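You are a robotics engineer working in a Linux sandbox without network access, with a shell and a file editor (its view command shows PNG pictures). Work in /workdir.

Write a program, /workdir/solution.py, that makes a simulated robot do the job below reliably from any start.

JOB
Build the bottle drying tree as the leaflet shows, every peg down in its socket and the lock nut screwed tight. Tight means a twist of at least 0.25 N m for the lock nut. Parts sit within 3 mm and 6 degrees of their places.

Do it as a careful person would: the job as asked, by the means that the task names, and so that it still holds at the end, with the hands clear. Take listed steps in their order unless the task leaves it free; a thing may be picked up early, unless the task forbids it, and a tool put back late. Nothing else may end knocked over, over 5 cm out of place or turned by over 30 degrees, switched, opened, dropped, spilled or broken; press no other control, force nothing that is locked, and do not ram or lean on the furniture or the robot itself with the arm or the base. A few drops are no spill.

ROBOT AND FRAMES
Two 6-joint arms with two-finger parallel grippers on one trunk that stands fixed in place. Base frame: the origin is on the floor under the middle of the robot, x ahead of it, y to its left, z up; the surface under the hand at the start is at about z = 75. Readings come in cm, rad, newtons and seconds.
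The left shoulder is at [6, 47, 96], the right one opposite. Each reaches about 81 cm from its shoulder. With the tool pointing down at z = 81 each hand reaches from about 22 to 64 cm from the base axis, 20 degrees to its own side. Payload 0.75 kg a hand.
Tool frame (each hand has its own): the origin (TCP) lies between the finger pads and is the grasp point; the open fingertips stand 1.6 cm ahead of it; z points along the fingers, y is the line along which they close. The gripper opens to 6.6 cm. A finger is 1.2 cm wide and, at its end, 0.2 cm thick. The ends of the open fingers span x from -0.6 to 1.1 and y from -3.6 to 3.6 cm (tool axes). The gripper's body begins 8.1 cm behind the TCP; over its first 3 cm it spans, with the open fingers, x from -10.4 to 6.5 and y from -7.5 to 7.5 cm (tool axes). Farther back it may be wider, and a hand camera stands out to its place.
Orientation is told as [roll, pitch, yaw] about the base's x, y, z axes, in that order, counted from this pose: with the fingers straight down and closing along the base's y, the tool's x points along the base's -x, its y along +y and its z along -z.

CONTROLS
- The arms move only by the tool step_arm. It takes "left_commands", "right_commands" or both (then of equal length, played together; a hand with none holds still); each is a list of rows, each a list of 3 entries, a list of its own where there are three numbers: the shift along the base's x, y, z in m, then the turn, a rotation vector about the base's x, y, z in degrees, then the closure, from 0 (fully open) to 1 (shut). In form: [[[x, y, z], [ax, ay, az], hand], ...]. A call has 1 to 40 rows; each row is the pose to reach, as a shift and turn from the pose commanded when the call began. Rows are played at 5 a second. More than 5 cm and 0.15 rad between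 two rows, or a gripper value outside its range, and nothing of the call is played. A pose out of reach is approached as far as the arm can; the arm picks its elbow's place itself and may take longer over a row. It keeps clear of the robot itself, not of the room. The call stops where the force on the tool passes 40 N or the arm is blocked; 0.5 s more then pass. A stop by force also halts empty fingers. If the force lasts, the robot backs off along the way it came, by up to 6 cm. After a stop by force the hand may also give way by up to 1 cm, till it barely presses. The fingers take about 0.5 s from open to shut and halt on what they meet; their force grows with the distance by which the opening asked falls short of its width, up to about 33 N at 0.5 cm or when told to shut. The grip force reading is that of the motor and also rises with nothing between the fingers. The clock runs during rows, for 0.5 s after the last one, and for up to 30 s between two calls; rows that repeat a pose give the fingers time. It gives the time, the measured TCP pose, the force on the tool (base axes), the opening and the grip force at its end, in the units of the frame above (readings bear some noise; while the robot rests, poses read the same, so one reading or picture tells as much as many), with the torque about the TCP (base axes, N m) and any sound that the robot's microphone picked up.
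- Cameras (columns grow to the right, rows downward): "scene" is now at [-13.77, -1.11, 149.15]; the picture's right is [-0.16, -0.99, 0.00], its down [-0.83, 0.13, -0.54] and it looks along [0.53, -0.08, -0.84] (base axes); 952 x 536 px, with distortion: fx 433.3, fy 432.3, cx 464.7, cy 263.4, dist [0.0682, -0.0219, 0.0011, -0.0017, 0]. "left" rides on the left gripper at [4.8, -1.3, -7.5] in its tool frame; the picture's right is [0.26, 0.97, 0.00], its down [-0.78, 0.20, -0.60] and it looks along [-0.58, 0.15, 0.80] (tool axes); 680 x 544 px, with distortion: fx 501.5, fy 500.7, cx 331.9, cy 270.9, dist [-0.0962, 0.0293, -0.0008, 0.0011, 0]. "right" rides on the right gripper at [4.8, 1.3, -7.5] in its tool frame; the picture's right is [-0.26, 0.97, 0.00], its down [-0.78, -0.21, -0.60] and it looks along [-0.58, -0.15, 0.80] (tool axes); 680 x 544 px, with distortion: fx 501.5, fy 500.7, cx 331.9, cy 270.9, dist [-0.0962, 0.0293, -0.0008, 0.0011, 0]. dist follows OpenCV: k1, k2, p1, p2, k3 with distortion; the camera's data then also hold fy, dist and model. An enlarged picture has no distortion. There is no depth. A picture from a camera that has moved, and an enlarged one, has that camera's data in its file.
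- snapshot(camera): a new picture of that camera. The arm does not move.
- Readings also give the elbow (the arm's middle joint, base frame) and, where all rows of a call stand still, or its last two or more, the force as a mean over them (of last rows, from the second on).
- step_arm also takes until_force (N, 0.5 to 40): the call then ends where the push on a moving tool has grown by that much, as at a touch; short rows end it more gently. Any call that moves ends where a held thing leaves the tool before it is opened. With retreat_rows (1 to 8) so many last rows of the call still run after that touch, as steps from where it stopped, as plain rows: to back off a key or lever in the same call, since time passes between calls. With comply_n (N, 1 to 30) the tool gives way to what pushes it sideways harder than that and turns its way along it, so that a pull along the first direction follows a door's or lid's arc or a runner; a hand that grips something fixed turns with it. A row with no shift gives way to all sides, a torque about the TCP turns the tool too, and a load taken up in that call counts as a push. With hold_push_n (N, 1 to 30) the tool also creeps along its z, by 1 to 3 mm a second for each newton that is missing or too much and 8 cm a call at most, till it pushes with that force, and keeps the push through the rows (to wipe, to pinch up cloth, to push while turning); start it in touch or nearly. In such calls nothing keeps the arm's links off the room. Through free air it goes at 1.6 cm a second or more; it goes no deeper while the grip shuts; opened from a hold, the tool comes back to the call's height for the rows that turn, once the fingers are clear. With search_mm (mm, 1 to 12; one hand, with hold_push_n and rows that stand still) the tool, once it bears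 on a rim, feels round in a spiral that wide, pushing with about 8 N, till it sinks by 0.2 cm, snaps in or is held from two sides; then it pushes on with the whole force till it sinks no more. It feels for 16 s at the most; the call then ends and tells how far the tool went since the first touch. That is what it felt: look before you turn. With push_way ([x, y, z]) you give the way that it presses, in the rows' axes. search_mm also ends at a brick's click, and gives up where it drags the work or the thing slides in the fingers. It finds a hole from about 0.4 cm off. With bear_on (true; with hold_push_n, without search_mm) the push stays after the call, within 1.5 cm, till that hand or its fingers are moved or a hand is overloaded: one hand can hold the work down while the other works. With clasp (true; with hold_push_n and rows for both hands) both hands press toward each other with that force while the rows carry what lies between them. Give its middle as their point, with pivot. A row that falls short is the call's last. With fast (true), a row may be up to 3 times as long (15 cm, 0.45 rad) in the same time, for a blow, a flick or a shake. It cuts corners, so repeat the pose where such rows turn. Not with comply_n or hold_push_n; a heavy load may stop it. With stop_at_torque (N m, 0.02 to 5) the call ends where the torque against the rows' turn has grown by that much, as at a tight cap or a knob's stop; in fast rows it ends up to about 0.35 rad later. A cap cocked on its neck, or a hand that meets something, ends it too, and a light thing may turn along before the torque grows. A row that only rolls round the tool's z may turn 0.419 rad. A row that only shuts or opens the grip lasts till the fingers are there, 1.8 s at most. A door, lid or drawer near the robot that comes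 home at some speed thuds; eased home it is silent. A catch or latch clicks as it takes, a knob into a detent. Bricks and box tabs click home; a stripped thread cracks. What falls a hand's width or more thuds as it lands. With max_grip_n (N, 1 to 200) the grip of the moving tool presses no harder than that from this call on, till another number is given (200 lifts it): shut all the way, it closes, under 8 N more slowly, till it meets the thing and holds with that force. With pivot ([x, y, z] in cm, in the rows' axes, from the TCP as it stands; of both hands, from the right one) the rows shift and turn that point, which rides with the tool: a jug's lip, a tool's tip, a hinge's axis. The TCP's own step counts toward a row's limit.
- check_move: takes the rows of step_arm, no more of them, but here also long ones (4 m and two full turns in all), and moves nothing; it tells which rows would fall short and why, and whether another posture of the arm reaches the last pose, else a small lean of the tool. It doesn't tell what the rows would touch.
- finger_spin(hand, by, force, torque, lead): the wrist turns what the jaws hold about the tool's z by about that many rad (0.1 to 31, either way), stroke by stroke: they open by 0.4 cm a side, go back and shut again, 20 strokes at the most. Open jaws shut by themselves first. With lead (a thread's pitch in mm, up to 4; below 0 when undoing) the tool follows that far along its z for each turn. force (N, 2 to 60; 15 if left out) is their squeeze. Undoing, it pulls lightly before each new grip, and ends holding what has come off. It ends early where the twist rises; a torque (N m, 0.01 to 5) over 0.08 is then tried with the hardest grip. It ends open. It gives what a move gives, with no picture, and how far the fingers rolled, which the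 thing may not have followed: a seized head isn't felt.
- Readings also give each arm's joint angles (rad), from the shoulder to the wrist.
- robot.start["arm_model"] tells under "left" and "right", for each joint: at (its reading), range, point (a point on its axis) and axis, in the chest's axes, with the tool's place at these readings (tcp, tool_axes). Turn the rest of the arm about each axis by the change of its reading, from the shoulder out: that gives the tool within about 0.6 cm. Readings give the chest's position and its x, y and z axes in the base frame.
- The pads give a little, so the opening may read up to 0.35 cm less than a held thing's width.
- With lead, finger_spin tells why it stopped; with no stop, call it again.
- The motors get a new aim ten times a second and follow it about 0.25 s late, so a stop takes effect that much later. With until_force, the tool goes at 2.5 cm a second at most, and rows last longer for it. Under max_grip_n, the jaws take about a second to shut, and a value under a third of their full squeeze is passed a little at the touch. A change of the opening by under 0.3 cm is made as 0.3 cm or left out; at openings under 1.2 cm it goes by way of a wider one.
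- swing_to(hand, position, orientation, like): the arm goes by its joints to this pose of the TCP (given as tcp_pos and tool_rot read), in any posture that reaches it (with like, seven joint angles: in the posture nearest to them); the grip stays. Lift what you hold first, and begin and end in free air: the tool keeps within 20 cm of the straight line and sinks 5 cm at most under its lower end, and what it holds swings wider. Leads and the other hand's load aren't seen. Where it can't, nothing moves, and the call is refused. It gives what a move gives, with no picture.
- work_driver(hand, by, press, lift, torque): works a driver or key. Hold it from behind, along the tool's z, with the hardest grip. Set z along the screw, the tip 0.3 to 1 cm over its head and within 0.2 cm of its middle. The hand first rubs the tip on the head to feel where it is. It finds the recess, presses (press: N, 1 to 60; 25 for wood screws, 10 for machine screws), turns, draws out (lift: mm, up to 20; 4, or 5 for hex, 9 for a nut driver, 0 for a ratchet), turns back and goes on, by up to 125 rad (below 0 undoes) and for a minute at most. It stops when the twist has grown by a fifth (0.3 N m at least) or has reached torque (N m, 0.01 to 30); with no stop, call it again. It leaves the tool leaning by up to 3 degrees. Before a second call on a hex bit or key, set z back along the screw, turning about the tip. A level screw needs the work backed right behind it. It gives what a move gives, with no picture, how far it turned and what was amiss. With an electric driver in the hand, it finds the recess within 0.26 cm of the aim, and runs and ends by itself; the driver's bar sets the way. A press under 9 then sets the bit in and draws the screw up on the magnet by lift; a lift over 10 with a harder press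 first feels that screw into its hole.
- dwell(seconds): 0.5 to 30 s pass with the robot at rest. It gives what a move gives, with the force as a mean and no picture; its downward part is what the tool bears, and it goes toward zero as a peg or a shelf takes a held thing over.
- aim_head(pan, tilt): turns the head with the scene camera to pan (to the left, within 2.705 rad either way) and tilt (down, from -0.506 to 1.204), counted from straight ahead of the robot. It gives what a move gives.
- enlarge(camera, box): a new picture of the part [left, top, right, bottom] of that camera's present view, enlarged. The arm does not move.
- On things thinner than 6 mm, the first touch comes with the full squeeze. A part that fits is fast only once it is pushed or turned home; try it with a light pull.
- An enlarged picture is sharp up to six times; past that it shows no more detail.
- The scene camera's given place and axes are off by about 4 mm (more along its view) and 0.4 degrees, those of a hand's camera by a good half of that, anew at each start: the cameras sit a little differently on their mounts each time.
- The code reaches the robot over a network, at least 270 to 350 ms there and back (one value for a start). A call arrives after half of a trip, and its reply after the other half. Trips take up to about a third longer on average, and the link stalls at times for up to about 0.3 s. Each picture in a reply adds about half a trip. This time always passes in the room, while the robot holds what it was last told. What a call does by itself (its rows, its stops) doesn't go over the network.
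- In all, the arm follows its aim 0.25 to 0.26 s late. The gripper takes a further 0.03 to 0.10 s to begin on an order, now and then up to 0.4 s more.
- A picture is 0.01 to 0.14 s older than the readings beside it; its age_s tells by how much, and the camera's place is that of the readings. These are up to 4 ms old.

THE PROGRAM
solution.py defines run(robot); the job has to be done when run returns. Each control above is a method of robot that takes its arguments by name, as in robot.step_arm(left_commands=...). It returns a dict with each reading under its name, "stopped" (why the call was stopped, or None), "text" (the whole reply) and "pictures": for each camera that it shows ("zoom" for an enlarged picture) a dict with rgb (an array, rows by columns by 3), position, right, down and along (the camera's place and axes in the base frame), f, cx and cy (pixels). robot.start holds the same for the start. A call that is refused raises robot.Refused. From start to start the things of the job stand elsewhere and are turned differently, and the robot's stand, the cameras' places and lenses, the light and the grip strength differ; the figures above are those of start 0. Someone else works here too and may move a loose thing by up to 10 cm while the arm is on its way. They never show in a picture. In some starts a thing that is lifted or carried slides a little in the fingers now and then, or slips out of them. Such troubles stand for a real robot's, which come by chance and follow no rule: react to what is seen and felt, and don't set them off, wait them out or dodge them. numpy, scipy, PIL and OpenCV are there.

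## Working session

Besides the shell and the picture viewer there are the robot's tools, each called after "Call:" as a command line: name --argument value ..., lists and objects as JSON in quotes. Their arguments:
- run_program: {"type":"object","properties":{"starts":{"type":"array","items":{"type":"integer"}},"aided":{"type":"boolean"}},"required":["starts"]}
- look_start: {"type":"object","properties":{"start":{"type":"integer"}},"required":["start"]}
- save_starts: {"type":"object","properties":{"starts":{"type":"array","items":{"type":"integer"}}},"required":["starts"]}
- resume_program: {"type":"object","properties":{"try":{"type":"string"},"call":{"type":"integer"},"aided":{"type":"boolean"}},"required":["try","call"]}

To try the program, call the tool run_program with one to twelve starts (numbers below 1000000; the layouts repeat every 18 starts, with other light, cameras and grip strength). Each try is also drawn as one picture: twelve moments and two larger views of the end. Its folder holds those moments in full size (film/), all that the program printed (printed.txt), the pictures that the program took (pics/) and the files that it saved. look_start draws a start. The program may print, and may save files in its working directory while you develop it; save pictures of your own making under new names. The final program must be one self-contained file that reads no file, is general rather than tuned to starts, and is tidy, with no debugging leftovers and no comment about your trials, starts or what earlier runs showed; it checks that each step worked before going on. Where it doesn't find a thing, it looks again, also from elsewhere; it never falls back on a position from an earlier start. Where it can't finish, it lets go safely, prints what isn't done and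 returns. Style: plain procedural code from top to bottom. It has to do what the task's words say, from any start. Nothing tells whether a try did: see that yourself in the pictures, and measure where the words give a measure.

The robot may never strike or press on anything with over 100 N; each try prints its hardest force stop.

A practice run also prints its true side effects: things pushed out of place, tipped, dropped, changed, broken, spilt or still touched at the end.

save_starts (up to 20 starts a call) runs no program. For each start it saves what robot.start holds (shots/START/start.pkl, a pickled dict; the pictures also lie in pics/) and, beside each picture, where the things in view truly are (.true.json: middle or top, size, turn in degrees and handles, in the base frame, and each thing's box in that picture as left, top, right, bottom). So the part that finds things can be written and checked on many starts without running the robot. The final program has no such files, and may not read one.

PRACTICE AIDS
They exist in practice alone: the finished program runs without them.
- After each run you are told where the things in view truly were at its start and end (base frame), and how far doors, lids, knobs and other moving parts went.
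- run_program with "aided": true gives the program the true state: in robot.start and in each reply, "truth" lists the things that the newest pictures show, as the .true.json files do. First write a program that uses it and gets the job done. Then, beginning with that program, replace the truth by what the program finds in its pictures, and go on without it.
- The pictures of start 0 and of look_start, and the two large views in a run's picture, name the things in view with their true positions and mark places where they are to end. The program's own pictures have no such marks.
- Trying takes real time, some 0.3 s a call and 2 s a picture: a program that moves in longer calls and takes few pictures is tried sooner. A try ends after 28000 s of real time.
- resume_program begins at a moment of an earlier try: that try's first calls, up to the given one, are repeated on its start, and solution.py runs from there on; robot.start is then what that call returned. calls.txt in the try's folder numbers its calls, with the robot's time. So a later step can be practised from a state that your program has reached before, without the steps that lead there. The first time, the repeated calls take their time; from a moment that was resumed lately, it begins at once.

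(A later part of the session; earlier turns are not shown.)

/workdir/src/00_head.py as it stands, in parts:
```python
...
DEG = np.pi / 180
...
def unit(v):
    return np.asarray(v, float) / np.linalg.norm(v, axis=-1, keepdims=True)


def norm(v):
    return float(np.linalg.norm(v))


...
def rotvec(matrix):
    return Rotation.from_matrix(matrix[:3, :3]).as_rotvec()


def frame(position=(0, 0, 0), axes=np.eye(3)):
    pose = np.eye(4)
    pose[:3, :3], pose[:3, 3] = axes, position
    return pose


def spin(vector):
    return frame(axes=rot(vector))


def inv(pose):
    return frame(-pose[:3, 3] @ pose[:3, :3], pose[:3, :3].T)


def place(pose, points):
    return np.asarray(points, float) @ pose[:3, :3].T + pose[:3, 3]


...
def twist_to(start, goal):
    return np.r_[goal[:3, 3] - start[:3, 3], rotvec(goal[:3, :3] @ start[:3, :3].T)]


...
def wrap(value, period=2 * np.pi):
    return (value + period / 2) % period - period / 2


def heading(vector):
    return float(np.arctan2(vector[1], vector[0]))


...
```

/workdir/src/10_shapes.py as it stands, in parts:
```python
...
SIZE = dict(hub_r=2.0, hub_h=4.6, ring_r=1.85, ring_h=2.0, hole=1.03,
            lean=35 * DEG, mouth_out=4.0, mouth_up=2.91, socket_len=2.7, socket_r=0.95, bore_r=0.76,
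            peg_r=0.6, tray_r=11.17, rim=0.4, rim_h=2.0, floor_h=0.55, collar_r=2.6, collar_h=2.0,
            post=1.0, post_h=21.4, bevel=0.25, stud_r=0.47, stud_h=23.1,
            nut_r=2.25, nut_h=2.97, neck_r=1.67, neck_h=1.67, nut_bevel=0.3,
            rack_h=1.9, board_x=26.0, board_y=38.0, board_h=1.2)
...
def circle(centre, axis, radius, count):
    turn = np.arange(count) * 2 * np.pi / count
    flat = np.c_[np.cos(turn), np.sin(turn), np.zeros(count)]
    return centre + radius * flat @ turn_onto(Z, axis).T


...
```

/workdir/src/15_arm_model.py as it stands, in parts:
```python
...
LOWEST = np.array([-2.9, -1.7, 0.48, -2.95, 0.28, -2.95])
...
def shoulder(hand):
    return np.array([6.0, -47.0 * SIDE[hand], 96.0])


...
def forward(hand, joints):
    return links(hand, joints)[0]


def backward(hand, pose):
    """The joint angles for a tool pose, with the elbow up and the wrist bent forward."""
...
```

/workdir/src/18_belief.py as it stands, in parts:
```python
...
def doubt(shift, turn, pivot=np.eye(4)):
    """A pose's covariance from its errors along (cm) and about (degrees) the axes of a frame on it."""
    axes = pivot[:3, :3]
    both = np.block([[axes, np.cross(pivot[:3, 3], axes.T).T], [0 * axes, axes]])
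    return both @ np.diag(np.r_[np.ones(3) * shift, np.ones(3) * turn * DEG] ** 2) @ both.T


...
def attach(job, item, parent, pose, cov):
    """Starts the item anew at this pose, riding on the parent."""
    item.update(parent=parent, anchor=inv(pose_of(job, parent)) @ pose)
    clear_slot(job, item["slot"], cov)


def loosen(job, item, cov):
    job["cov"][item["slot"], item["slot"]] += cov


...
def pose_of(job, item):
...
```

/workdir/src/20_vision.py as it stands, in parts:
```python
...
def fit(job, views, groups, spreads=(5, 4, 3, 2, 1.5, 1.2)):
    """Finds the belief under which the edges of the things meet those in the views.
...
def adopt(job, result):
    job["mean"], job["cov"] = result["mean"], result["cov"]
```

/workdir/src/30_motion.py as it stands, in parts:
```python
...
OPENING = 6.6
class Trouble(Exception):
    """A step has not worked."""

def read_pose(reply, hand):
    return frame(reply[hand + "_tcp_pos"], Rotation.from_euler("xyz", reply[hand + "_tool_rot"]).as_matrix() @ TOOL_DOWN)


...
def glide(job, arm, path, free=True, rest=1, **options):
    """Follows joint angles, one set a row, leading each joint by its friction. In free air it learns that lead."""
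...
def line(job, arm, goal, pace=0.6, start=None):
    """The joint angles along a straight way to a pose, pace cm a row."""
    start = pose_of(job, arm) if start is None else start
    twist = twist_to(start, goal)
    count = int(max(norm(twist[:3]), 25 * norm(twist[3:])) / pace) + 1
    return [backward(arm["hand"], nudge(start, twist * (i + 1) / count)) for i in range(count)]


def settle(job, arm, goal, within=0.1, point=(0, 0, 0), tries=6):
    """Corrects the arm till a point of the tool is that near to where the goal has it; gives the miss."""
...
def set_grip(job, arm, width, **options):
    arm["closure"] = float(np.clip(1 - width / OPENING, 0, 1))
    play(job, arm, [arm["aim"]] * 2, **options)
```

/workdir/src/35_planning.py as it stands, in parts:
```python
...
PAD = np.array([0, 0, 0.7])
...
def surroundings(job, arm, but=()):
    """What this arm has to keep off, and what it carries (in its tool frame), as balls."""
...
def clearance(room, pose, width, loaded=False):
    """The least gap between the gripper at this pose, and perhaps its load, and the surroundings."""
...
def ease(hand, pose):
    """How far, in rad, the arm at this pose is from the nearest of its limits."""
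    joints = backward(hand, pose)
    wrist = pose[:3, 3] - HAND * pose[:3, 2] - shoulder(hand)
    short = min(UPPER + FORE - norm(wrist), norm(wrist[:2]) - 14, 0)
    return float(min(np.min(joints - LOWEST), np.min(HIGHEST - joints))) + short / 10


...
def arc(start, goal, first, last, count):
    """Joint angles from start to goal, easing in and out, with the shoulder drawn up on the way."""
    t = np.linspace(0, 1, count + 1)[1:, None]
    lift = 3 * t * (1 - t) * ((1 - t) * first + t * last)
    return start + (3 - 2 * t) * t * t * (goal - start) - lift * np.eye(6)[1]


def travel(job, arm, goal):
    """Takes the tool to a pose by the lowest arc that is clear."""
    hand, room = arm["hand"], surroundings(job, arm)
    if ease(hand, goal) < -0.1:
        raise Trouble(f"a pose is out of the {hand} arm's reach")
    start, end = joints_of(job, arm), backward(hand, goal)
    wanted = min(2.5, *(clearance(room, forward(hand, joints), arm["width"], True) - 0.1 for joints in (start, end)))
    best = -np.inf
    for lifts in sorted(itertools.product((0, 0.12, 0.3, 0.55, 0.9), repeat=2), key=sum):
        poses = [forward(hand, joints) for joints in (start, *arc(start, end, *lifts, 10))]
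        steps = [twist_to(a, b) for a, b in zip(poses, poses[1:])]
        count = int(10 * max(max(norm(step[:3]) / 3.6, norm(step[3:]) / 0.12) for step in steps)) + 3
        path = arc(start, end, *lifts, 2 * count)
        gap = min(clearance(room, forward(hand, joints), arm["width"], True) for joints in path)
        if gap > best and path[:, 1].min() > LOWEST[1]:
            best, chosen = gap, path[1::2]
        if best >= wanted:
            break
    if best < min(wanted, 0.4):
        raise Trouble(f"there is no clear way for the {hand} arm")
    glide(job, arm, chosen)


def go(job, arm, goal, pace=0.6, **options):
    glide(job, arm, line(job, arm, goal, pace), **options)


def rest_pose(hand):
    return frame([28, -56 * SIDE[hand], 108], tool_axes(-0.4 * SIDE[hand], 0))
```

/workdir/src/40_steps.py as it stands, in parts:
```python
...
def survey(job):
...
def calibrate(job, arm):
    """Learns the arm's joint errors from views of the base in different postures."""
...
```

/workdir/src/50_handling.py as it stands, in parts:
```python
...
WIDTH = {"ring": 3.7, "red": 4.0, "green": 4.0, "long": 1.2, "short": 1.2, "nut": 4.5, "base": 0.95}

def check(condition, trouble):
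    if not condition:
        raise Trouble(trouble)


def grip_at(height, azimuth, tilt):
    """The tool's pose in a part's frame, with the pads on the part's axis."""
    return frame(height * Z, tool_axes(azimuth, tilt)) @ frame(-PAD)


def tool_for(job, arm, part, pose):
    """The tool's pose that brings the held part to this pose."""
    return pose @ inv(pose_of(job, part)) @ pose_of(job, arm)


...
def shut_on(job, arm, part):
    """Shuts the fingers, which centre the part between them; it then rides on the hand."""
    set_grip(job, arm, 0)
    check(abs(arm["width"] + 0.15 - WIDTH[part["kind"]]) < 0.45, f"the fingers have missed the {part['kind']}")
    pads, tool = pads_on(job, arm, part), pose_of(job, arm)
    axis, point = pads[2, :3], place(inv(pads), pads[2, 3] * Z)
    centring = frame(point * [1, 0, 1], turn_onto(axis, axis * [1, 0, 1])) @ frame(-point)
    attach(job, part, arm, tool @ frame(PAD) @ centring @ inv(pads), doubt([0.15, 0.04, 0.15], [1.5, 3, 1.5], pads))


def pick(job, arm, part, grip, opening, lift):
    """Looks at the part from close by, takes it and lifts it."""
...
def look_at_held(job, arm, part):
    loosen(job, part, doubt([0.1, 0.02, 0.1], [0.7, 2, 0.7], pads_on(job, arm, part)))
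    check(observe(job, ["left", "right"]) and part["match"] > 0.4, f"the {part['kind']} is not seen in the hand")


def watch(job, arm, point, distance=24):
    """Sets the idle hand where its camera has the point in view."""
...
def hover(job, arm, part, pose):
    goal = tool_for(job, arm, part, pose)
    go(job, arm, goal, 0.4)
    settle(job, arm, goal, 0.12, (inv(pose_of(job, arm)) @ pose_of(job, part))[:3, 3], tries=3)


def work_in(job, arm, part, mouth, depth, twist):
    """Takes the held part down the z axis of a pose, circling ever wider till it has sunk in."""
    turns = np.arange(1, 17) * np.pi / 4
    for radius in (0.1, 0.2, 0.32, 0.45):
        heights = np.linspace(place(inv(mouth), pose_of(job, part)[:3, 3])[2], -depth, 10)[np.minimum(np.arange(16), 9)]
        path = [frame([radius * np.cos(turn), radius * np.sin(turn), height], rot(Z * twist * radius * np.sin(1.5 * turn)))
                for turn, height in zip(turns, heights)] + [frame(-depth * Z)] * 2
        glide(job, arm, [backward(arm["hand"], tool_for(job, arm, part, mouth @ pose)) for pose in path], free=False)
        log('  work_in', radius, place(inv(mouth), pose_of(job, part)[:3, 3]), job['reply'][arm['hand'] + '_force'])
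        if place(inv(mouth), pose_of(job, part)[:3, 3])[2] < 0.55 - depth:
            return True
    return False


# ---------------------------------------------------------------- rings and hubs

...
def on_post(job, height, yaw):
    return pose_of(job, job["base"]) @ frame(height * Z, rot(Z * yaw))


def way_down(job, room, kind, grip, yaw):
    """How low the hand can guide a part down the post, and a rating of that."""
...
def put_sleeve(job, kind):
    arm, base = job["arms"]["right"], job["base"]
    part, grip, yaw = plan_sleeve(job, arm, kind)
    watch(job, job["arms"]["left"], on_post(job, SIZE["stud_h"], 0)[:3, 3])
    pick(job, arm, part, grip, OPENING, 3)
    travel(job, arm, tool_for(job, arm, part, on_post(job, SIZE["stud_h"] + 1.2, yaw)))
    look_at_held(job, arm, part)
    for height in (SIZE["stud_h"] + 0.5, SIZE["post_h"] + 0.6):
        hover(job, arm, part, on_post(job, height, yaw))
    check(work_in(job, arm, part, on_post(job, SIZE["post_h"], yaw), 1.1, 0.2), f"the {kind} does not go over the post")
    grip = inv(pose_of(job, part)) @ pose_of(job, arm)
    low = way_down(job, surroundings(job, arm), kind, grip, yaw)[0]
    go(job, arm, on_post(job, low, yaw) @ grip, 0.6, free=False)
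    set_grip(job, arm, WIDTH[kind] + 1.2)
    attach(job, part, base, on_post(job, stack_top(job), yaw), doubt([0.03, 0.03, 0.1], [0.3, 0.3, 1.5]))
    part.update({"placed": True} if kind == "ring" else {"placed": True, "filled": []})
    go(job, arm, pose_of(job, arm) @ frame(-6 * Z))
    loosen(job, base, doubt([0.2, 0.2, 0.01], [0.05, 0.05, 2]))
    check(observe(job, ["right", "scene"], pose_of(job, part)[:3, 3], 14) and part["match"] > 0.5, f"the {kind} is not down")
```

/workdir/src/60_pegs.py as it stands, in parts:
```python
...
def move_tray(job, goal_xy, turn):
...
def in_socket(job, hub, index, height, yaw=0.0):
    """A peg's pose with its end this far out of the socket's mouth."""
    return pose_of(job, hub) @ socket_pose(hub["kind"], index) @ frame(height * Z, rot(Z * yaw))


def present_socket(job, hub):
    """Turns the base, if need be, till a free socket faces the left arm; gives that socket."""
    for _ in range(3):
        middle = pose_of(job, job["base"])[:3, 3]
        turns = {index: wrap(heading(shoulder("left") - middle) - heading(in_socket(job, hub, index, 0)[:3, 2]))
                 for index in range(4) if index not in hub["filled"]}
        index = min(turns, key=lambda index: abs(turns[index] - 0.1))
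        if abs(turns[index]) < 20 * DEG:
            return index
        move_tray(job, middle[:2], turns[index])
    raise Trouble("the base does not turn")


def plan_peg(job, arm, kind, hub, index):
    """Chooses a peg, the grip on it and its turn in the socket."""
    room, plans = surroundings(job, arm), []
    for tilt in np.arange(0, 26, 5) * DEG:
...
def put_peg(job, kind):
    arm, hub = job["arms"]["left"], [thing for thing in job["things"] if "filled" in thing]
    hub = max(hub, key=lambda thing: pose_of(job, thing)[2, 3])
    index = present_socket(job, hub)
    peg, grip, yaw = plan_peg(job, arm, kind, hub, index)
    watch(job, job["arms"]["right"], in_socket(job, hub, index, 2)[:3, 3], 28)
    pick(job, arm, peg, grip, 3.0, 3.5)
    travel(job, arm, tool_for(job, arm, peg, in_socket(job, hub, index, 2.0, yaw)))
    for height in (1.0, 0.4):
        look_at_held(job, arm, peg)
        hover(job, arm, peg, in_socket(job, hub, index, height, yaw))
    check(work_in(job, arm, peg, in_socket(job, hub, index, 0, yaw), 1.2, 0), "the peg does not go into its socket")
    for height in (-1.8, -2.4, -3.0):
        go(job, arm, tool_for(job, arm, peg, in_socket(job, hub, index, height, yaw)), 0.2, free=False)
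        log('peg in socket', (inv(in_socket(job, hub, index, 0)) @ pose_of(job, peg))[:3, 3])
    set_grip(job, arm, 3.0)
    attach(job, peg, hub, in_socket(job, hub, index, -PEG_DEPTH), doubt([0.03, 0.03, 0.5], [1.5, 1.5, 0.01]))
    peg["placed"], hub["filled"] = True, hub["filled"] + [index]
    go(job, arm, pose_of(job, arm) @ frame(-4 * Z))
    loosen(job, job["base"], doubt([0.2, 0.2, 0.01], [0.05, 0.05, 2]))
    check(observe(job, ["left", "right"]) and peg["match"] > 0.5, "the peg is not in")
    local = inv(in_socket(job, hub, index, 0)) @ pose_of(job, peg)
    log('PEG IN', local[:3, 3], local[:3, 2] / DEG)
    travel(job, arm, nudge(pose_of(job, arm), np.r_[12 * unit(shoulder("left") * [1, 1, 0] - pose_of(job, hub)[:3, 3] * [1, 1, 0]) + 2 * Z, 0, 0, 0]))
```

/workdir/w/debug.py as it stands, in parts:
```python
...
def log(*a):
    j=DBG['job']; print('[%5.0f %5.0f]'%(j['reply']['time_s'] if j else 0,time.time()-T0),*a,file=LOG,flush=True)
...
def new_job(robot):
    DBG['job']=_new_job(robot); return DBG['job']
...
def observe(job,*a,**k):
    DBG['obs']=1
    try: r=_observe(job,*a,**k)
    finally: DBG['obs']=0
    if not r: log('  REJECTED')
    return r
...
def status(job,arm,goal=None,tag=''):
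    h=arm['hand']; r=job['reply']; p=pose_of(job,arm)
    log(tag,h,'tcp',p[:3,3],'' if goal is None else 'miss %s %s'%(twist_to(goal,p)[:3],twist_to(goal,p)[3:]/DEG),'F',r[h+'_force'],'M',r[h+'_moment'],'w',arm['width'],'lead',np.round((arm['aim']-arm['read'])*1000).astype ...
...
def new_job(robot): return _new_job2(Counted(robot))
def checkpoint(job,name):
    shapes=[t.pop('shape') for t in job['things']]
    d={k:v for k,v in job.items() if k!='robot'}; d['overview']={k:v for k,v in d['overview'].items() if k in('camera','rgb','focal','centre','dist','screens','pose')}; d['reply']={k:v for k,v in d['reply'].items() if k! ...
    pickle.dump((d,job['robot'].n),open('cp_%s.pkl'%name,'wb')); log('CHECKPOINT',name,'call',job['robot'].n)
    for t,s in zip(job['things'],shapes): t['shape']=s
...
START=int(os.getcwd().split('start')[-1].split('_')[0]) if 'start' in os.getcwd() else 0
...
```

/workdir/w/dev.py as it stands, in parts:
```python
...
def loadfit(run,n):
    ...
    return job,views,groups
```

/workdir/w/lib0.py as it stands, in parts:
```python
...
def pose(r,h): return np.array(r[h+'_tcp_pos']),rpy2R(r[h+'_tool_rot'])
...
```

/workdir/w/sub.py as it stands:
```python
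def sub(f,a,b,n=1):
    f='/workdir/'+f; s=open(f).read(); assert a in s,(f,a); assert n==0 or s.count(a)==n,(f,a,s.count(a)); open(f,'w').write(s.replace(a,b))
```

```bash
cd /workdir; cut -c1-250 runs/015_start1/log.txt; cut -c1-250 runs/016_start1/log.txt; cat runs/015_start1/calls.txt | tail -3; grep -E "PECK|HELD" runs/014_start2/log.txt | cut -c15-150 | sed 's/PECK//'
```

```text
[  174   233] PLAN tray [47.46 -4.36 76.1 ] yaw -1 to [47.46 -4.36] turn 40 rating -0.7 az -1 tilt 30 0.1s
[  175   234] set_grip right tcp [44.81 -7.32 95.84]  F [11.3, 12.1, -0.6] M [-0.03, 0.0, 0.05] w 3.59 lead [ -1 -42   2   6  -3  -3] --+++-
[  175   235] TROUBLE there is no clear way for the right arm
[  374   267] nut [31.13 12.41 76.1 ]
[  375   269] set_grip right tcp [ 44.62  -6.63 114.53]  F [8.0, 11.0, 3.9] M [-0.28, 0.17, -0.1] w 6.6 lead [ -29  -14  317   58 -267  -42] +-+-++
[  375   269] TROUBLE there is no clear way for the right arm
69 173.0 s snapshot
70 173.6 s enlarge
71 175.2 s step_arm
HELD [-0.   -0.06 24.3  -1.   -0.8  -0.93]
 [0.03 0.07] 0.7 [ 0.12  0.06 21.98 -0.08 -0.14  0.81] [ 0.08  0.09 21.29  0.07 -1.03  0.08]
 [-0.1   0.07] 0.9 [-0.15  0.05 21.85 -0.16 -0.29  0.79] [ 0.05  0.09 21.3  -0.22 -0.58  0.57]
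 [-0.04  0.05] 0.7 [-0.16  0.01 21.92  0.14  0.04  0.7 ] [ 0.07  0.17 21.26 -0.07 -1.11  0.34]
 [0.02 0.  ] 1.1 [ 0.07 -0.05 21.89  0.31  0.16  0.91] [ 0.07  0.18 21.24  0.01 -1.39  0.69]
 [-0.06 -0.01] -1.0 [-0.01 -0.   21.93 -0.23 -0.01 -0.93] [ 0.04  0.18 21.3  -0.52 -0.83 -1.12]
 [0.05 0.  ] -0.6 [ 0.07  0.06 21.76  0.09 -0.01 -0.62] [ 0.07  0.17 21.27 -0.27 -0.82 -0.55]
 [-0.06 -0.02] 0.0 [-0.08 -0.12 21.95  0.34  0.   -0.17] [ 0.07  0.18 21.28 -0.65 -0.96 -0.12]
 [-0.02  0.1 ] 2.0 [ 0.    0.15 22.01 -0.03 -0.07  2.07] [ 0.09  0.18 21.23 -0.52 -1.09  1.91]
 [-0.22 -0.15] -0.3 [-0.27 -0.11 21.77  0.02 -0.14 -0.01] [-0.03  0.02 21.37 -0.85 -1.12 -0.62]
 [-0.03  0.02] 0.4 [-0.01 -0.1  21.95 -0.26  0.01  0.18] [ 0.1   0.12 21.28 -0.4  -0.81  0.3 ]
HELD [-0.12 -0.05 24.36  0.23  0.82 -0.13]
 [ 0.17 -0.09] -0.8 [ 0.2  -0.23 21.8  -0.08  0.16 -1.01] [ 0.14  0.06 21.37  0.11 -0.97 -0.78]
 [0.16 0.05] 1.3 [ 0.11  0.12 21.78  0.19 -0.08  1.37] [ 0.25  0.19 21.38  0.1  -1.21  1.18]
 [-0.04 -0.13] 0.3 [-0.18 -0.04 21.99 -0.08 -0.21  0.61] [ 0.1   0.1  21.35 -0.51 -0.86  0.38]
 [ 0.01 -0.1 ] -1.4 [-0.02 -0.08 21.86  0.24  0.18 -1.32] [ 0.1   0.11 21.35 -0.42 -0.63 -1.4 ]
 [-0.01 -0.08] -0.2 [ 0.   -0.09 21.61  0.23  0.03 -0.54] [ 0.07  0.07 21.35 -0.69 -0.6  -0.  ]
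 [0.01 0.  ] -1.0 [ 0.06 -0.07 22.04 -0.22  0.11 -1.31] [ 0.08  0.18 21.4  -0.32 -0.81 -0.81]
 [0.05 0.07] 0.6 [ 0.13  0.12 21.93 -0.06 -0.35  0.95] [ 0.11  0.15 21.31 -0.11 -0.82  0.69]
 [-0.07  0.06] -1.0 [ 0.01 -0.01 22.07 -0.07  0.12 -1.23] [ 0.11  0.16 21.37 -0.73 -1.09 -0.98]
 [ 0.07 -0.09] 1.8 [ 0.12  0.03 21.99 -0.1  -0.32  2.18] [ 0.13  0.12 21.31 -0.27 -0.92  1.47]
 [-0.  -0.1] -0.6 [-0.02 -0.16 21.94 -0.05  0.07 -0.63] [ 0.08  0.06 21.39 -0.88 -0.8  -0.9 ]
HELD [-0.19  0.02 24.39 -0.08 -0.21 -0.06]
 [0.   0.02] -2.0 [ 0.04 -0.07 21.84  0.2   0.08 -2.08] [ 0.15  0.1  21.37 -0.15 -1.03 -2.28]
 [-0.09  0.02] -0.9 [-0.06  0.05 21.91  0.2   0.09 -0.8 ] [ 0.12  0.09 21.37 -0.61 -1.08 -1.43]
 [0.02 0.06] -3.3 [ 0.07  0.08 21.98 -0.08 -0.01 -3.1 ] [ 0.15  0.12 21.41 -0.52 -1.12 -3.94]
 [0.02 0.1 ] -0.6 [-0.02  0.08 21.86 -0.23 -0.19 -0.68] [ 0.12  0.11 21.35 -0.22 -0.82 -0.56]
 [-0.06  0.06] 0.5 [-0.25  0.1  21.81  0.26  0.14  0.72] [ 0.1   0.13 21.35 -0.35 -0.63  0.31]
 [ 0.07 -0.03] -3.0 [ 0.1  -0.   21.95 -0.   -0.06 -2.9 ] [ 0.15  0.15 21.39 -0.33 -1.05 -3.05]
 [-0.01 -0.04] 1.6 [-0.05 -0.04 21.82  0.06  0.18  1.31] [ 0.13  0.11 21.31 -0.74 -0.75  1.61]
 [ 0.02 -0.13] -2.4 [ 0.02 -0.14 21.97 -0.06  0.13 -2.34] [ 0.1   0.09 21.39 -0.83 -0.76 -2.42]
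 [0.07 0.05] -1.3 [ 0.11  0.04 21.85  0.04 -0.01 -1.52] [ 0.16  0.14 21.37 -0.23 -1.09 -1.58]
 [-0.    0.04] 0.9 [ 0.02  0.01 21.85 -0.09 -0.    0.98] [ 0.11  0.11 21.35 -0.39 -0.71  1.  ]
HELD [-0.13  0.04 24.33 -0.06 -0.26 -0.24]
 [0.07 0.02] -0.2 [ 0.09 -0.06 21.96 -0.11  0.16 -0.31] [ 0.11  0.18 21.35 -0.25 -0.78 -0.26]
 [-0.02  0.08] -4.5 [-0.03  0.16 21.89  0.    0.05 -4.35] [ 0.13  0.18 21.43 -0.6  -0.95 -4.72]
 [-0.01  0.  ] -2.9 [-0.08 -0.02 21.92 -0.13 -0.23 -2.87] [ 0.14  0.15 21.42 -0.26 -0.92 -3.13]
 [ 0.03 -0.05] 1.7 [-0.12 -0.03 21.63  0.71  0.29  1.74] [ 0.12  0.13 21.34 -0.62 -0.59  2.1 ]
 [-0.01  0.05] 2.4 [ 0.01  0.08 21.89 -0.07  0.09  2.53] [ 0.14  0.11 21.31 -0.69 -0.7   2.33]
 [ 0.03 -0.07] -3.0 [ 0.11 -0.09 22.04 -0.02 -0.14 -2.98] [ 0.11  0.15 21.43 -0.74 -1.05 -3.03]
 [ 0.14 -0.01] -1.4 [ 0.11 -0.19 21.79  0.21  0.14 -1.58] [ 0.21  0.21 21.41 -0.56 -0.99 -1.78]
 [ 0.01 -0.02] 1.7 [ 0.02  0.12 22.1  -0.51 -0.29  1.63] [ 0.11  0.1  21.34 -0.53 -0.35  1.59]
 [0. 0.] -1.4 [ 0.01  0.09 21.99 -0.15 -0.04 -1.21] [ 0.12  0.15 21.41 -0.57 -0.82 -1.35]
 [ 0.04 -0.08] 1.3 [ 0.04 -0.12 21.86 -0.02  0.11  1.3 ] [ 0.12  0.11 21.38 -0.24 -0.8   1.34]
HELD [-0.18 -0.07 24.46  0.12 -0.12  0.36]
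 [ 0.12 -0.12] -4.9 [ 0.13 -0.22 21.79  0.34  0.18 -5.31] [ 0.15  0.11 21.45 -0.25 -1.15 -5.1 ]
 [0.05 0.2 ] -2.0 [-0.07  0.15 21.62  0.35  0.24 -1.92] [ 0.27  0.27 21.47 -0.24 -1.13 -2.6 ]
 [-0.1   0.05] -1.7 [-0.19  0.21 21.88 -0.23 -0.19 -1.42] [ 0.1   0.19 21.39 -0.84 -0.82 -1.95]
 [-0.04 -0.03] 1.1 [ 0.04  0.02 22.09 -0.09 -0.39  0.78] [ 0.07  0.1  21.37 -0.8  -0.49  1.03]
 [-0.03  0.02] -0.4 [-0.07  0.02 21.74  0.2   0.35 -0.31] [ 0.09  0.18 21.39 -0.68 -0.77 -0.37]
 [-0.07 -0.03] -1.9 [ 0.01  0.   22.03 -0.21 -0.05 -1.91] [ 0.07  0.16 21.42 -0.9  -0.79 -2.05]
 [ 0.   -0.09] -2.2 [-0.02 -0.04 21.91 -0.01  0.07 -2.13] [ 0.05  0.13 21.48 -0.72 -0.79 -2.09]
 [ 0.12 -0.  ] -0.1 [ 0.05 -0.02 21.79 -0.15  0.14  0.16] [ 0.16  0.17 21.39 -0.05 -1.17 -0.41]
 [ 0.04 -0.03] -0.5 [ 0.05  0.06 22.08  0.07 -0.27 -0.63] [ 0.1   0.1  21.39 -0.6  -0.66 -0.66]
 [0.03 0.02] -2.3 [ 0.04 -0.08 21.74  0.2   0.26 -2.68] [ 0.16  0.16 21.41 -0.73 -1.09 -2.2 ]
HELD [-0.09 -0.12 23.92  0.95  2.2   0.18]
 [ 0.07 -0.05] -2.1 [ 0.14 -0.14 22.02 -0.21 -0.09 -1.9 ] [ 0.14  0.05 21.42 -0.04 -1.15 -2.18]
 [-0.07 -0.03] 3.3 [-0.11 -0.07 21.67  0.29  0.1   3.27] [ 0.13 -0.   21.33 -0.45 -0.84  3.16]
 [-0.09  0.01] -4.3 [-0.06 -0.01 21.89 -0.28 -0.06 -4.49] [ 0.08  0.09 21.48 -0.39 -0.79 -4.24]
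 [-0.    0.07] -0.5 [-0.12  0.07 21.59  0.53  0.27 -0.56] [ 0.09  0.18 21.48 -0.18 -1.02 -0.68]
 [-0.05  0.02] 1.4 [-0.13  0.06 22.17 -0.23 -0.1   1.5 ] [ 0.06  0.12 21.47 -0.55 -0.99  1.67]
 [0.05 0.16] 0.4 [-0.03  0.21 21.6   0.31  0.19  0.76] [ 0.3   0.42 21.6  -0.89 -1.43  0.33]
 [-0.05 -0.01] -0.1 [-0.    0.04 22.16 -0.32 -0.24 -0.16] [ 0.07  0.12 21.44 -0.38 -0.9  -0.39]
 [ 0.01 -0.  ] 0.3 [-0.05 -0.09 21.66  0.41  0.28  0.44] [ 0.22  0.11 21.46 -0.2  -1.04 -0.03]
 [-0.13  0.07] -1.1 [-0.02  0.05 22.08 -0.26 -0.09 -1.37] [ 0.09  0.13 21.45 -0.45 -0.89 -1.58]
 [-0.09  0.05] 2.6 [-0.17  0.17 22.03 -0.14 -0.06  3.04] [ 0.11  0.03 21.36 -0.57 -0.77  2.27]
```

```bash
cd /workdir && export OMP_NUM_THREADS=1 && cat > w/t.py <<'E'
exec(open('w/dev.py').read())
def yaw(job,t): return wrap(heading(pose_of(job,t)[:3,0]),np.pi/2)/DEG
job,views,groups=loadfit('013_start2',7); R=[t for t in job['things'] if t['kind']=='ring']
print('prior',[(pose_of(job,t)[:2,3],round(yaw(job,t),1)) for t in R]); adopt(job,fit(job,views,groups)); print('post',[round(yaw(job,t),1) for t in R],[np.sqrt(job['cov'][t['slot'],t['slot']][5,5])/DEG for t in R])
for t in R: loosen(job,t,doubt([.01,.01,.01],[.01,.01,6]))
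adopt(job,fit(job,views,groups)); print('post',[round(yaw(job,t),1) for t in R],[np.sqrt(job['cov'][t['slot'],t['slot']][5,5])/DEG for t in R])
ims=[]
for run,n in (('013_start2',8),('014_start2',1),('014_start2',3),('014_start2',5)):
  for extra in (0.1,6):
    job,views,groups=loadfit(run,n); t=groups[-1][0]; loosen(job,t,doubt([.01,.01,.01],[.01,.01,extra])); y0=yaw(job,t)
    adopt(job,fit(job,views,groups)); print(run,n,extra,'%.1f -> %.1f'%(y0,yaw(job,t)),'sd %.1f'%(np.sqrt(job['cov'][t['slot'],t['slot']][5,5])/DEG),'base %.1f'%yaw(job,job['base']),t['match'])
E
python3 w/t.py
```

```text
prior [(array([ 60.34, -33.15]), -0.8), (array([ 51.96, -29.72]), 6.2), (array([ 59.29, -21.86]), 7.0)]
post [-0.4, 6.7, 7.2] [np.float64(2.0154108449759636), np.float64(1.7234318085096723), np.float64(1.342169326043137)]
post [0.4, 7.8, 7.3] [np.float64(3.2898564791463714), np.float64(2.3667039779619174), np.float64(5.566852857520477)]
013_start2 8 0.1 -1.2 -> -1.7 sd 1.6 base -0.9 0.8722444157468343
013_start2 8 6 -1.2 -> -6.1 sd 3.1 base -0.9 0.8684127577291412
014_start2 1 0.1 -1.2 -> -1.8 sd 1.7 base -0.9 0.8610222479830647
014_start2 1 6 -1.2 -> -5.8 sd 3.1 base -0.9 0.8464857263421697
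014_start2 3 0.1 -0.8 -> -0.9 sd 1.7 base -0.8 0.8305682164999703
014_start2 3 6 -0.8 -> -0.5 sd 4.3 base -0.8 0.8263527892632351
014_start2 5 0.1 -0.6 -> -0.4 sd 1.9 base -0.8 0.687207757936206
014_start2 5 6 -0.6 -> 0.9 sd 5.1 base -0.8 0.6998123536256367
```

```bash
cd /workdir && grep -n "CHECKPOINT stack" runs/013_start1/log.txt; grep -B14 -A6 "CHECKPOINT stack" runs/013_start1/log.txt | cut -c1-215; sed -n 160,166p runs/016_start1/calls.txt; grep REPLY runs/013_start1/log.txt | cut -c1-300
```

```text
145:[  375   599] CHECKPOINT stack call 163
[  342   535] settle 0.06 right tcp [ 36.91 -41.1   80.3 ] miss [ 0.03  0.02 -0.02] [-0.32  0.32  0.08] F [-9.1, -3.1, 5.0] M [-0.28, -0.01, -0.17] w 6.6 lead [ -2   1  -6 -18  -4  23] -+---+
[  344   539] set_grip right tcp [ 37.08 -41.06  80.34]  F [-5.1, -1.5, 5.5] M [-0.25, 0.01, -0.15] w 3.89 lead [-1  1 -6 -2 -2  1] -+---+
[  346   544] go right tcp [ 37.03 -41.09  83.25] miss [-0.05 -0.03 -0.09] [ 0.24  0.32 -0.27] F [-0.8, -2.0, -10.3] M [0.25, -0.02, 0.19] w 3.89 lead [  3 -30  -7 -11   6   9] ---++-
[  352   553] travel right tcp [ 47.21  -4.48 104.57] miss [-0.09  0.05 -0.16] [ 0.05  0.5  -0.01] F [-12.0, -14.1, -6.9] M [-0.04, -0.04, -0.06] w 3.89 lead [  4  -6 -11  -6  -5   2] ++-++-
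[  352   559] fit 23 surprise 2.4 cam 0.03,0.03 0.03,0.05 | base 0.78/520 long 0.94/181 long 0.95/247 long 0.95/236 ring 0.89/356 green 0.88/645 red 0.77/4054
[  355   562] go right tcp [ 47.35  -4.55 104.11] miss [ 0.09 -0.    0.08] [ 0.04 -0.09 -0.17] F [15.9, 18.5, 4.2] M [-0.31, 0.23, -0.03] w 3.89 lead [ -1 -48   2  -2 -10  -1] --++--
[  358   565] settle 0.1 right tcp [ 47.27  -4.65 104.  ] miss [ 0.02 -0.1  -0.03] [ 0.04 -0.09 -0.2 ] F [13.3, 15.7, 3.0] M [-0.3, 0.22, -0.06] w 3.89 lead [ -1 -44  -4   2  -5  -6] --++--
[  359   568] go right tcp [ 47.32  -4.54 102.57] miss [0.06 0.   0.14] [ 0.07 -0.27  0.13] F [1.5, 1.5, 6.1] M [-0.17, 0.31, -0.01] w 3.89 lead [-1 -4 -1  2 -5 -2] -+++--
[  363   574] settle 0.09 right tcp [ 47.32  -4.58 102.46] miss [ 0.07 -0.03  0.03] [-0.1  -0.11  0.03] F [0.8, 0.3, -9.2] M [0.28, -0.16, 0.07] w 3.89 lead [  0 -49 -12   3  -6  -4] ---++-
[  368   583]   work_in 0.1 [ 0.04 -0.03 -1.13] [13.2, 14.1, -1.3]
[  370   587] go right tcp [47.31 -4.58 97.8 ] miss [ 0.05 -0.04  0.03] [-0.09  0.02 -0.04] F [-2.6, -0.7, 3.1] M [-0.04, 0.16, -0.04] w 3.89 lead [  0  -5   1 -13  -9   8] -++--+
[  372   590] set_grip right tcp [47.36 -4.64 97.65]  F [2.0, 3.9, 5.0] M [-0.24, 0.25, -0.07] w 5.19 lead [  2  -6  -3 -13  -4   9] -++--+
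[  375   594] go right tcp [ 45.01  -7.11 102.95] miss [ 0.13 -0.06  0.39] [ 0.3  -0.85 -0.21] F [12.4, 13.0, 1.9] M [0.21, -0.22, 0.04] w 5.19 lead [  3 -38  -5  -2   5   1] +-+-++
[  375   599] fit 24 surprise 5.2 cam 0.07,0.04 0.01,0.01 | base 0.80/1947 long 0.96/481 long 0.96/463 long 0.93/255 long 0.95/176 long 0.99/485 long 0.98/541 long 0.97/238 long 0.74/207 ring 0.94/181 ring 0.93/157 
[  375   599] CHECKPOINT stack call 163
[  375   599] PLAN tray [47.52 -4.3  76.14] yaw -1 to [43.52 -8.3 ] turn 0 rating -0.4 az 44 tilt 25 0.5s
[  379   602] set_grip right tcp [ 44.83  -7.22 102.93]  F [3.4, 3.5, -3.5] M [0.23, -0.15, 0.03] w 5.59 lead [  1 -36  -7   6  -3  -2] +-+-++
[  381   604] travel right tcp [ 45.98  -5.79 101.31] miss [-0.09 -0.08 -0.08] [-0.28 -0.1   0.24] F [-14.2, -15.6, -6.7] M [0.24, -0.2, 0.04] w 5.59 lead [ -3   0 -20   6   3  -2] -+-++-
[  381   606] fit 25 surprise 0.5 cam 0.03,0.04 | base 0.47/259 long 0.83/268 long 0.90/193 red 0.85/2433
[  384   609] go right tcp [47.18 -4.5  97.82] miss [-0.11  0.03  0.05] [ 0.05  0.24 -0.22] F [-14.9, -13.6, -3.5] M [-0.26, 0.22, -0.02] w 5.59 lead [ -3  -2 -17   4  -8   3] -+-+-+
[  384   609] settle 0.13 right tcp [47.18 -4.5  97.82] miss [-0.11  0.03  0.05] [ 0.05  0.24 -0.22] F [-14.9, -13.6, -3.5] M [-0.26, 0.22, -0.02] w 5.59 lead [ -3  -2 -17   4  -8   3] -+-+-+
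160 369.3 s step_arm
161 372.6 s step_arm
162 373.0 s snapshot
163 373.5 s enlarge
164 375.2 s step_arm
```

```bash
cd /workdir
python3 - <<'E'
exec(open('w/sub.py').read())
s=open('src/35_planning.py').read()
a=s.index('def travel('); b=s.index('def go(')
s=s[:a]+'''def way_out(room, pose, width):
    """Joint angles along the shortest straight way from a tight place into the open."""
    least, back = clearance(room, pose, width, True), -pose[:3, 2]
    home = unit((shoulder(room["hand"]) - pose[:3, 3]) * [1, 1, 0])
    ways = [(min(least, 3), [pose])]
    for way in (back, Z, home, back + Z, back + home, Z + home):
        poses, gap = [pose], least
        while gap < 3 and len(poses) < 10:
            poses = poses + [frame(1.3 * unit(way)) @ poses[-1]]
            gap = clearance(room, poses[-1], width, True)
            if gap < least - 0.15 or ease(room["hand"], poses[-1]) < -0.05:
                break
            ways.append((min(gap, 3) - 0.03 * len(poses), poses))
    return [backward(room["hand"], step) for step in max(ways, key=lambda way: way[0])[1]]


def travel(job, arm, goal):
    """Takes the tool to a pose by the lowest arc that is clear, leaving and entering tight places straight."""
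    hand, room = arm["hand"], surroundings(job, arm)
    check(ease(hand, goal) > -0.1, f"a pose is out of the {hand} arm's reach")
    leave, enter = (way_out(room, pose, arm["width"]) for pose in (pose_of(job, arm), goal))
    start, end = leave[-1], enter[-1]
    wanted = min(2.5, *(clearance(room, forward(hand, joints), arm["width"], True) - 0.1 for joints in (start, end)))
    best = -np.inf
    for lifts in sorted(itertools.product((0, 0.12, 0.3, 0.55, 0.9), repeat=2), key=sum):
        poses = [forward(hand, joints) for joints in (start, *arc(start, end, *lifts, 10))]
        steps = [twist_to(a, b) for a, b in zip(poses, poses[1:])]
        count = int(10 * max(max(norm(step[:3]) / 3.6, norm(step[3:]) / 0.12) for step in steps)) + 3
        path = arc(start, end, *lifts, 2 * count)
        gap = min(clearance(room, forward(hand, joints), arm["width"], True) for joints in path)
        if gap > best and path[:, 1].min() > LOWEST[1]:
            best, chosen = gap, path[1::2]
        if best >= wanted:
            break
    check(best >= min(wanted, 0.6), f"there is no clear way for the {hand} arm")
    glide(job, arm, [*leave[1:], *chosen, *enter[::-1]])


'''+s[b:]
open('src/35_planning.py','w').write(s)
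sub('src/50_handling.py','''def check(condition, trouble):
    if not condition:
        raise Trouble(trouble)


''','')
sub('src/30_motion.py','''def read_pose(''','''def check(condition, trouble):
    if not condition:
        raise Trouble(trouble)


def read_pose(''')
sub('src/50_handling.py','''doubt([0.15, 0.04, 0.15], [1.5, 3, 1.5], pads))
''','''doubt([0.15, 0.04, 0.15], [1.5, 3, 1.5], pads))
    loosen(job, part, doubt(0, [0, 0, 4]))
''')
s=open('src/50_handling.py').read()
a=s.index('def work_in('); b=s.index('# ---------------------------------------------------------------- rings and hubs')
s=s[:a]+'''def height_over(job, part, mouth):
    return place(inv(mouth), pose_of(job, part)[:3, 3])[2]


def work_in(job, arm, part, mouth, depth, offsets):
    """Presses the held part down the z axis of a pose, and moves it by each offset in turn till it has sunk in."""
    last = tool_for(job, arm, part, mouth @ frame(height_over(job, part, mouth) * Z))
    for offset in (np.eye(4), *offsets):
        goal = tool_for(job, arm, part, mouth @ frame(-depth * Z) @ offset)
        glide(job, arm, line(job, arm, goal, 0.35, last), free=False)
        last = goal
        log('  work_in', offset[:2, 3], '%.0f' % (rotvec(offset)[2] / DEG), place(inv(mouth), pose_of(job, part)[:3, 3]), job['reply'][arm['hand'] + '_force'])
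        if height_over(job, part, mouth) < 0.55 - depth:
            return True
    return False


'''+s[b:]
a=s.index('    travel(job, arm, tool_for(job, arm, part, on_post(job, SIZE["stud_h"] + 1.2'); b=s.index('    set_grip(job, arm, WIDTH[kind] + 1.2)')
s=s[:a]+'''    for _ in range(3):
        travel(job, arm, tool_for(job, arm, part, on_post(job, SIZE["stud_h"] + 1.2, yaw)))
        look_at_held(job, arm, part)
        hover(job, arm, part, on_post(job, SIZE["post_h"] + 0.8, yaw))
        if work_in(job, arm, part, on_post(job, SIZE["post_h"], yaw), 1.1, [spin(Z * turn * DEG) for turn in (4, -4, -8, 8, 12, -12)]):
            break
        go(job, arm, frame(2.5 * Z) @ pose_of(job, arm), free=False)
        loosen(job, part, doubt(0, [0, 0, 4]))
    else:
        raise Trouble(f"the {kind} part does not go over the post")
    height = height_over(job, part, on_post(job, 0, 0))
    low = way_down(job, surroundings(job, arm), kind, inv(on_post(job, height, yaw)) @ pose_of(job, arm), yaw)[0]
    go(job, arm, frame(min(0, low - height) * Z) @ pose_of(job, arm), 0.6, free=False)
'''+s[b:]
s=s.replace('''    loosen(job, base, doubt([0.2, 0.2, 0.01], [0.05, 0.05, 2]))
    check(observe(job, ["right", "scene"], pose_of(job, part)''','''    loosen(job, base, doubt([0.2, 0.2, 0.01], [0.05, 0.05, 3]))
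    check(observe(job, ["right", "scene"], pose_of(job, part)''')
open('src/50_handling.py','w').write(s)
sub('src/60_pegs.py','''in_socket(job, hub, index, 0, yaw), 1.2, 0), "the peg''','''in_socket(job, hub, index, 0, yaw), 1.2, [frame(shift) for shift in circle(0 * Z, Z, 0.4, 5)]), "the peg''')
E
cat > w/e9.py <<'E'
def rel(job,part):
    P=inv(pose_of(job,job['base']))@pose_of(job,part); return np.r_[P[:3,3],np.array([*P[:2,2],wrap(heading(P[:3,0]),np.pi/2)])/DEG]
def exp_pegs(job):
    for kind in ('ring','red'): put_sleeve(job,kind)
    checkpoint(job,'hub1')
    for i in range(4): put_peg(job,'long'); checkpoint(job,'peg%d'%i)
def exp_tray(job):
    b=job['base']; globals()['handles']=lambda job:(2.0,[7.0,9.0,11.0],np.arange(0,360,90))
    move_tray(job,pose_of(job,b)[:2,3]+[-3,6],0); move_tray(job,pose_of(job,b)[:2,3],70*DEG); travel(job,job['arms']['right'],rest_pose('right'))
def exp_nut(job):
    arm=job['arms']['right']; base=job['base']; S=SIZE['stud_h']
    watch(job,job['arms']['left'],on_post(job,S,0)[:3,3])
    nut=[t for t in job['things'] if t['kind']=='nut'][0]; P=pose_of(job,nut); log('nut',P[:3,3])
    mid=heading(pose_of(job,base)[:3,3]-shoulder('right'))-heading(pose_of(job,base)[:3,0]); tilt=45*DEG
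    grip=grip_at(2.3,heading(P[:3,3]-shoulder('right'))-heading(P[:3,0]),tilt)
    pick(job,arm,nut,grip,OPENING,4)
    az=heading((inv(pose_of(job,nut))@pose_of(job,arm))[:3,2]); yaw=mid+45*DEG-az
    travel(job,arm,tool_for(job,arm,nut,on_post(job,S+1.5,yaw)))
    look_at_held(job,arm,nut); hover(job,arm,nut,on_post(job,S+0.4,yaw)); look_at_held(job,arm,nut); hover(job,arm,nut,on_post(job,S+0.3,yaw))
    checkpoint(job,'nut_over')
    go(job,arm,tool_for(job,arm,nut,on_post(job,S-0.9,yaw)),0.2,free=False); log('NUT down',rel(job,nut)); look_at_held(job,arm,nut); log('NUT seen',rel(job,nut))
    h=rel(job,nut)[2]
    glide(job,arm,[backward('right',tool_for(job,arm,nut,on_post(job,h-0.5,yaw-a*DEG))) for a in np.linspace(0,90,19)],free=False)
    log('NUT turned',rel(job,nut)); look_at_held(job,arm,nut); log('NUT seen',rel(job,nut)); h=rel(job,nut)[2]
    set_grip(job,arm,5.8); attach(job,nut,base,on_post(job,h,0),doubt([0.05,0.05,0.2],[2,2,0.1]))
    for n in range(30):
        mid=heading(pose_of(job,base)[:3,3]-shoulder('right'))-heading(pose_of(job,base)[:3,0])
        tool=lambda a,dz=0: on_post(job,h+dz,0)@grip_at(2.3,mid+a*DEG,tilt)
        glide(job,arm,[backward('right',tool(a)) for a in np.linspace(-45,45,16)])
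        y0=heading(pose_of(job,base)[:3,0])
        loosen(job,nut,doubt([0.03,0.03,0.2],[1.5,1.5,0.1])); loosen(job,base,doubt([0.1,0.1,0.01],[0.05,0.05,4])); ok=observe(job,['left','right']); h=rel(job,nut)[2]
        log('NUT',n,rel(job,nut),'tray',pose_of(job,base)[:3,3],'%.1f'%(heading(pose_of(job,base)[:3,0])/DEG))
        if not ok or abs(heading(pose_of(job,base)[:3,0])-y0)>10*DEG: break
        settle(job,arm,tool(45),0.15,PAD,tries=2); set_grip(job,arm,0)
        if arm['width']<3.8: break
        glide(job,arm,[backward('right',tool(a,-0.3)) for a in np.linspace(45,-45,19)],free=False); status(job,arm,tool(-45),'stroke')
        set_grip(job,arm,5.8)
    go(job,arm,pose_of(job,arm)@frame(-5*Z))
def run(robot):
    job=new_job(robot)
    try:
        survey(job); log('survey')
        calibrate(job,job['arms']['right']); travel(job,job['arms']['right'],rest_pose('right'))
        calibrate(job,job['arms']['left'])
        {0:exp_nut,1:exp_nut,2:exp_pegs,4:exp_pegs,3:exp_tray}[START](job)
    except Trouble as e: log('TROUBLE',e); print(e)
E
./build.sh w/debug.py w/e9.py
```

```text
1557 solution.py
```

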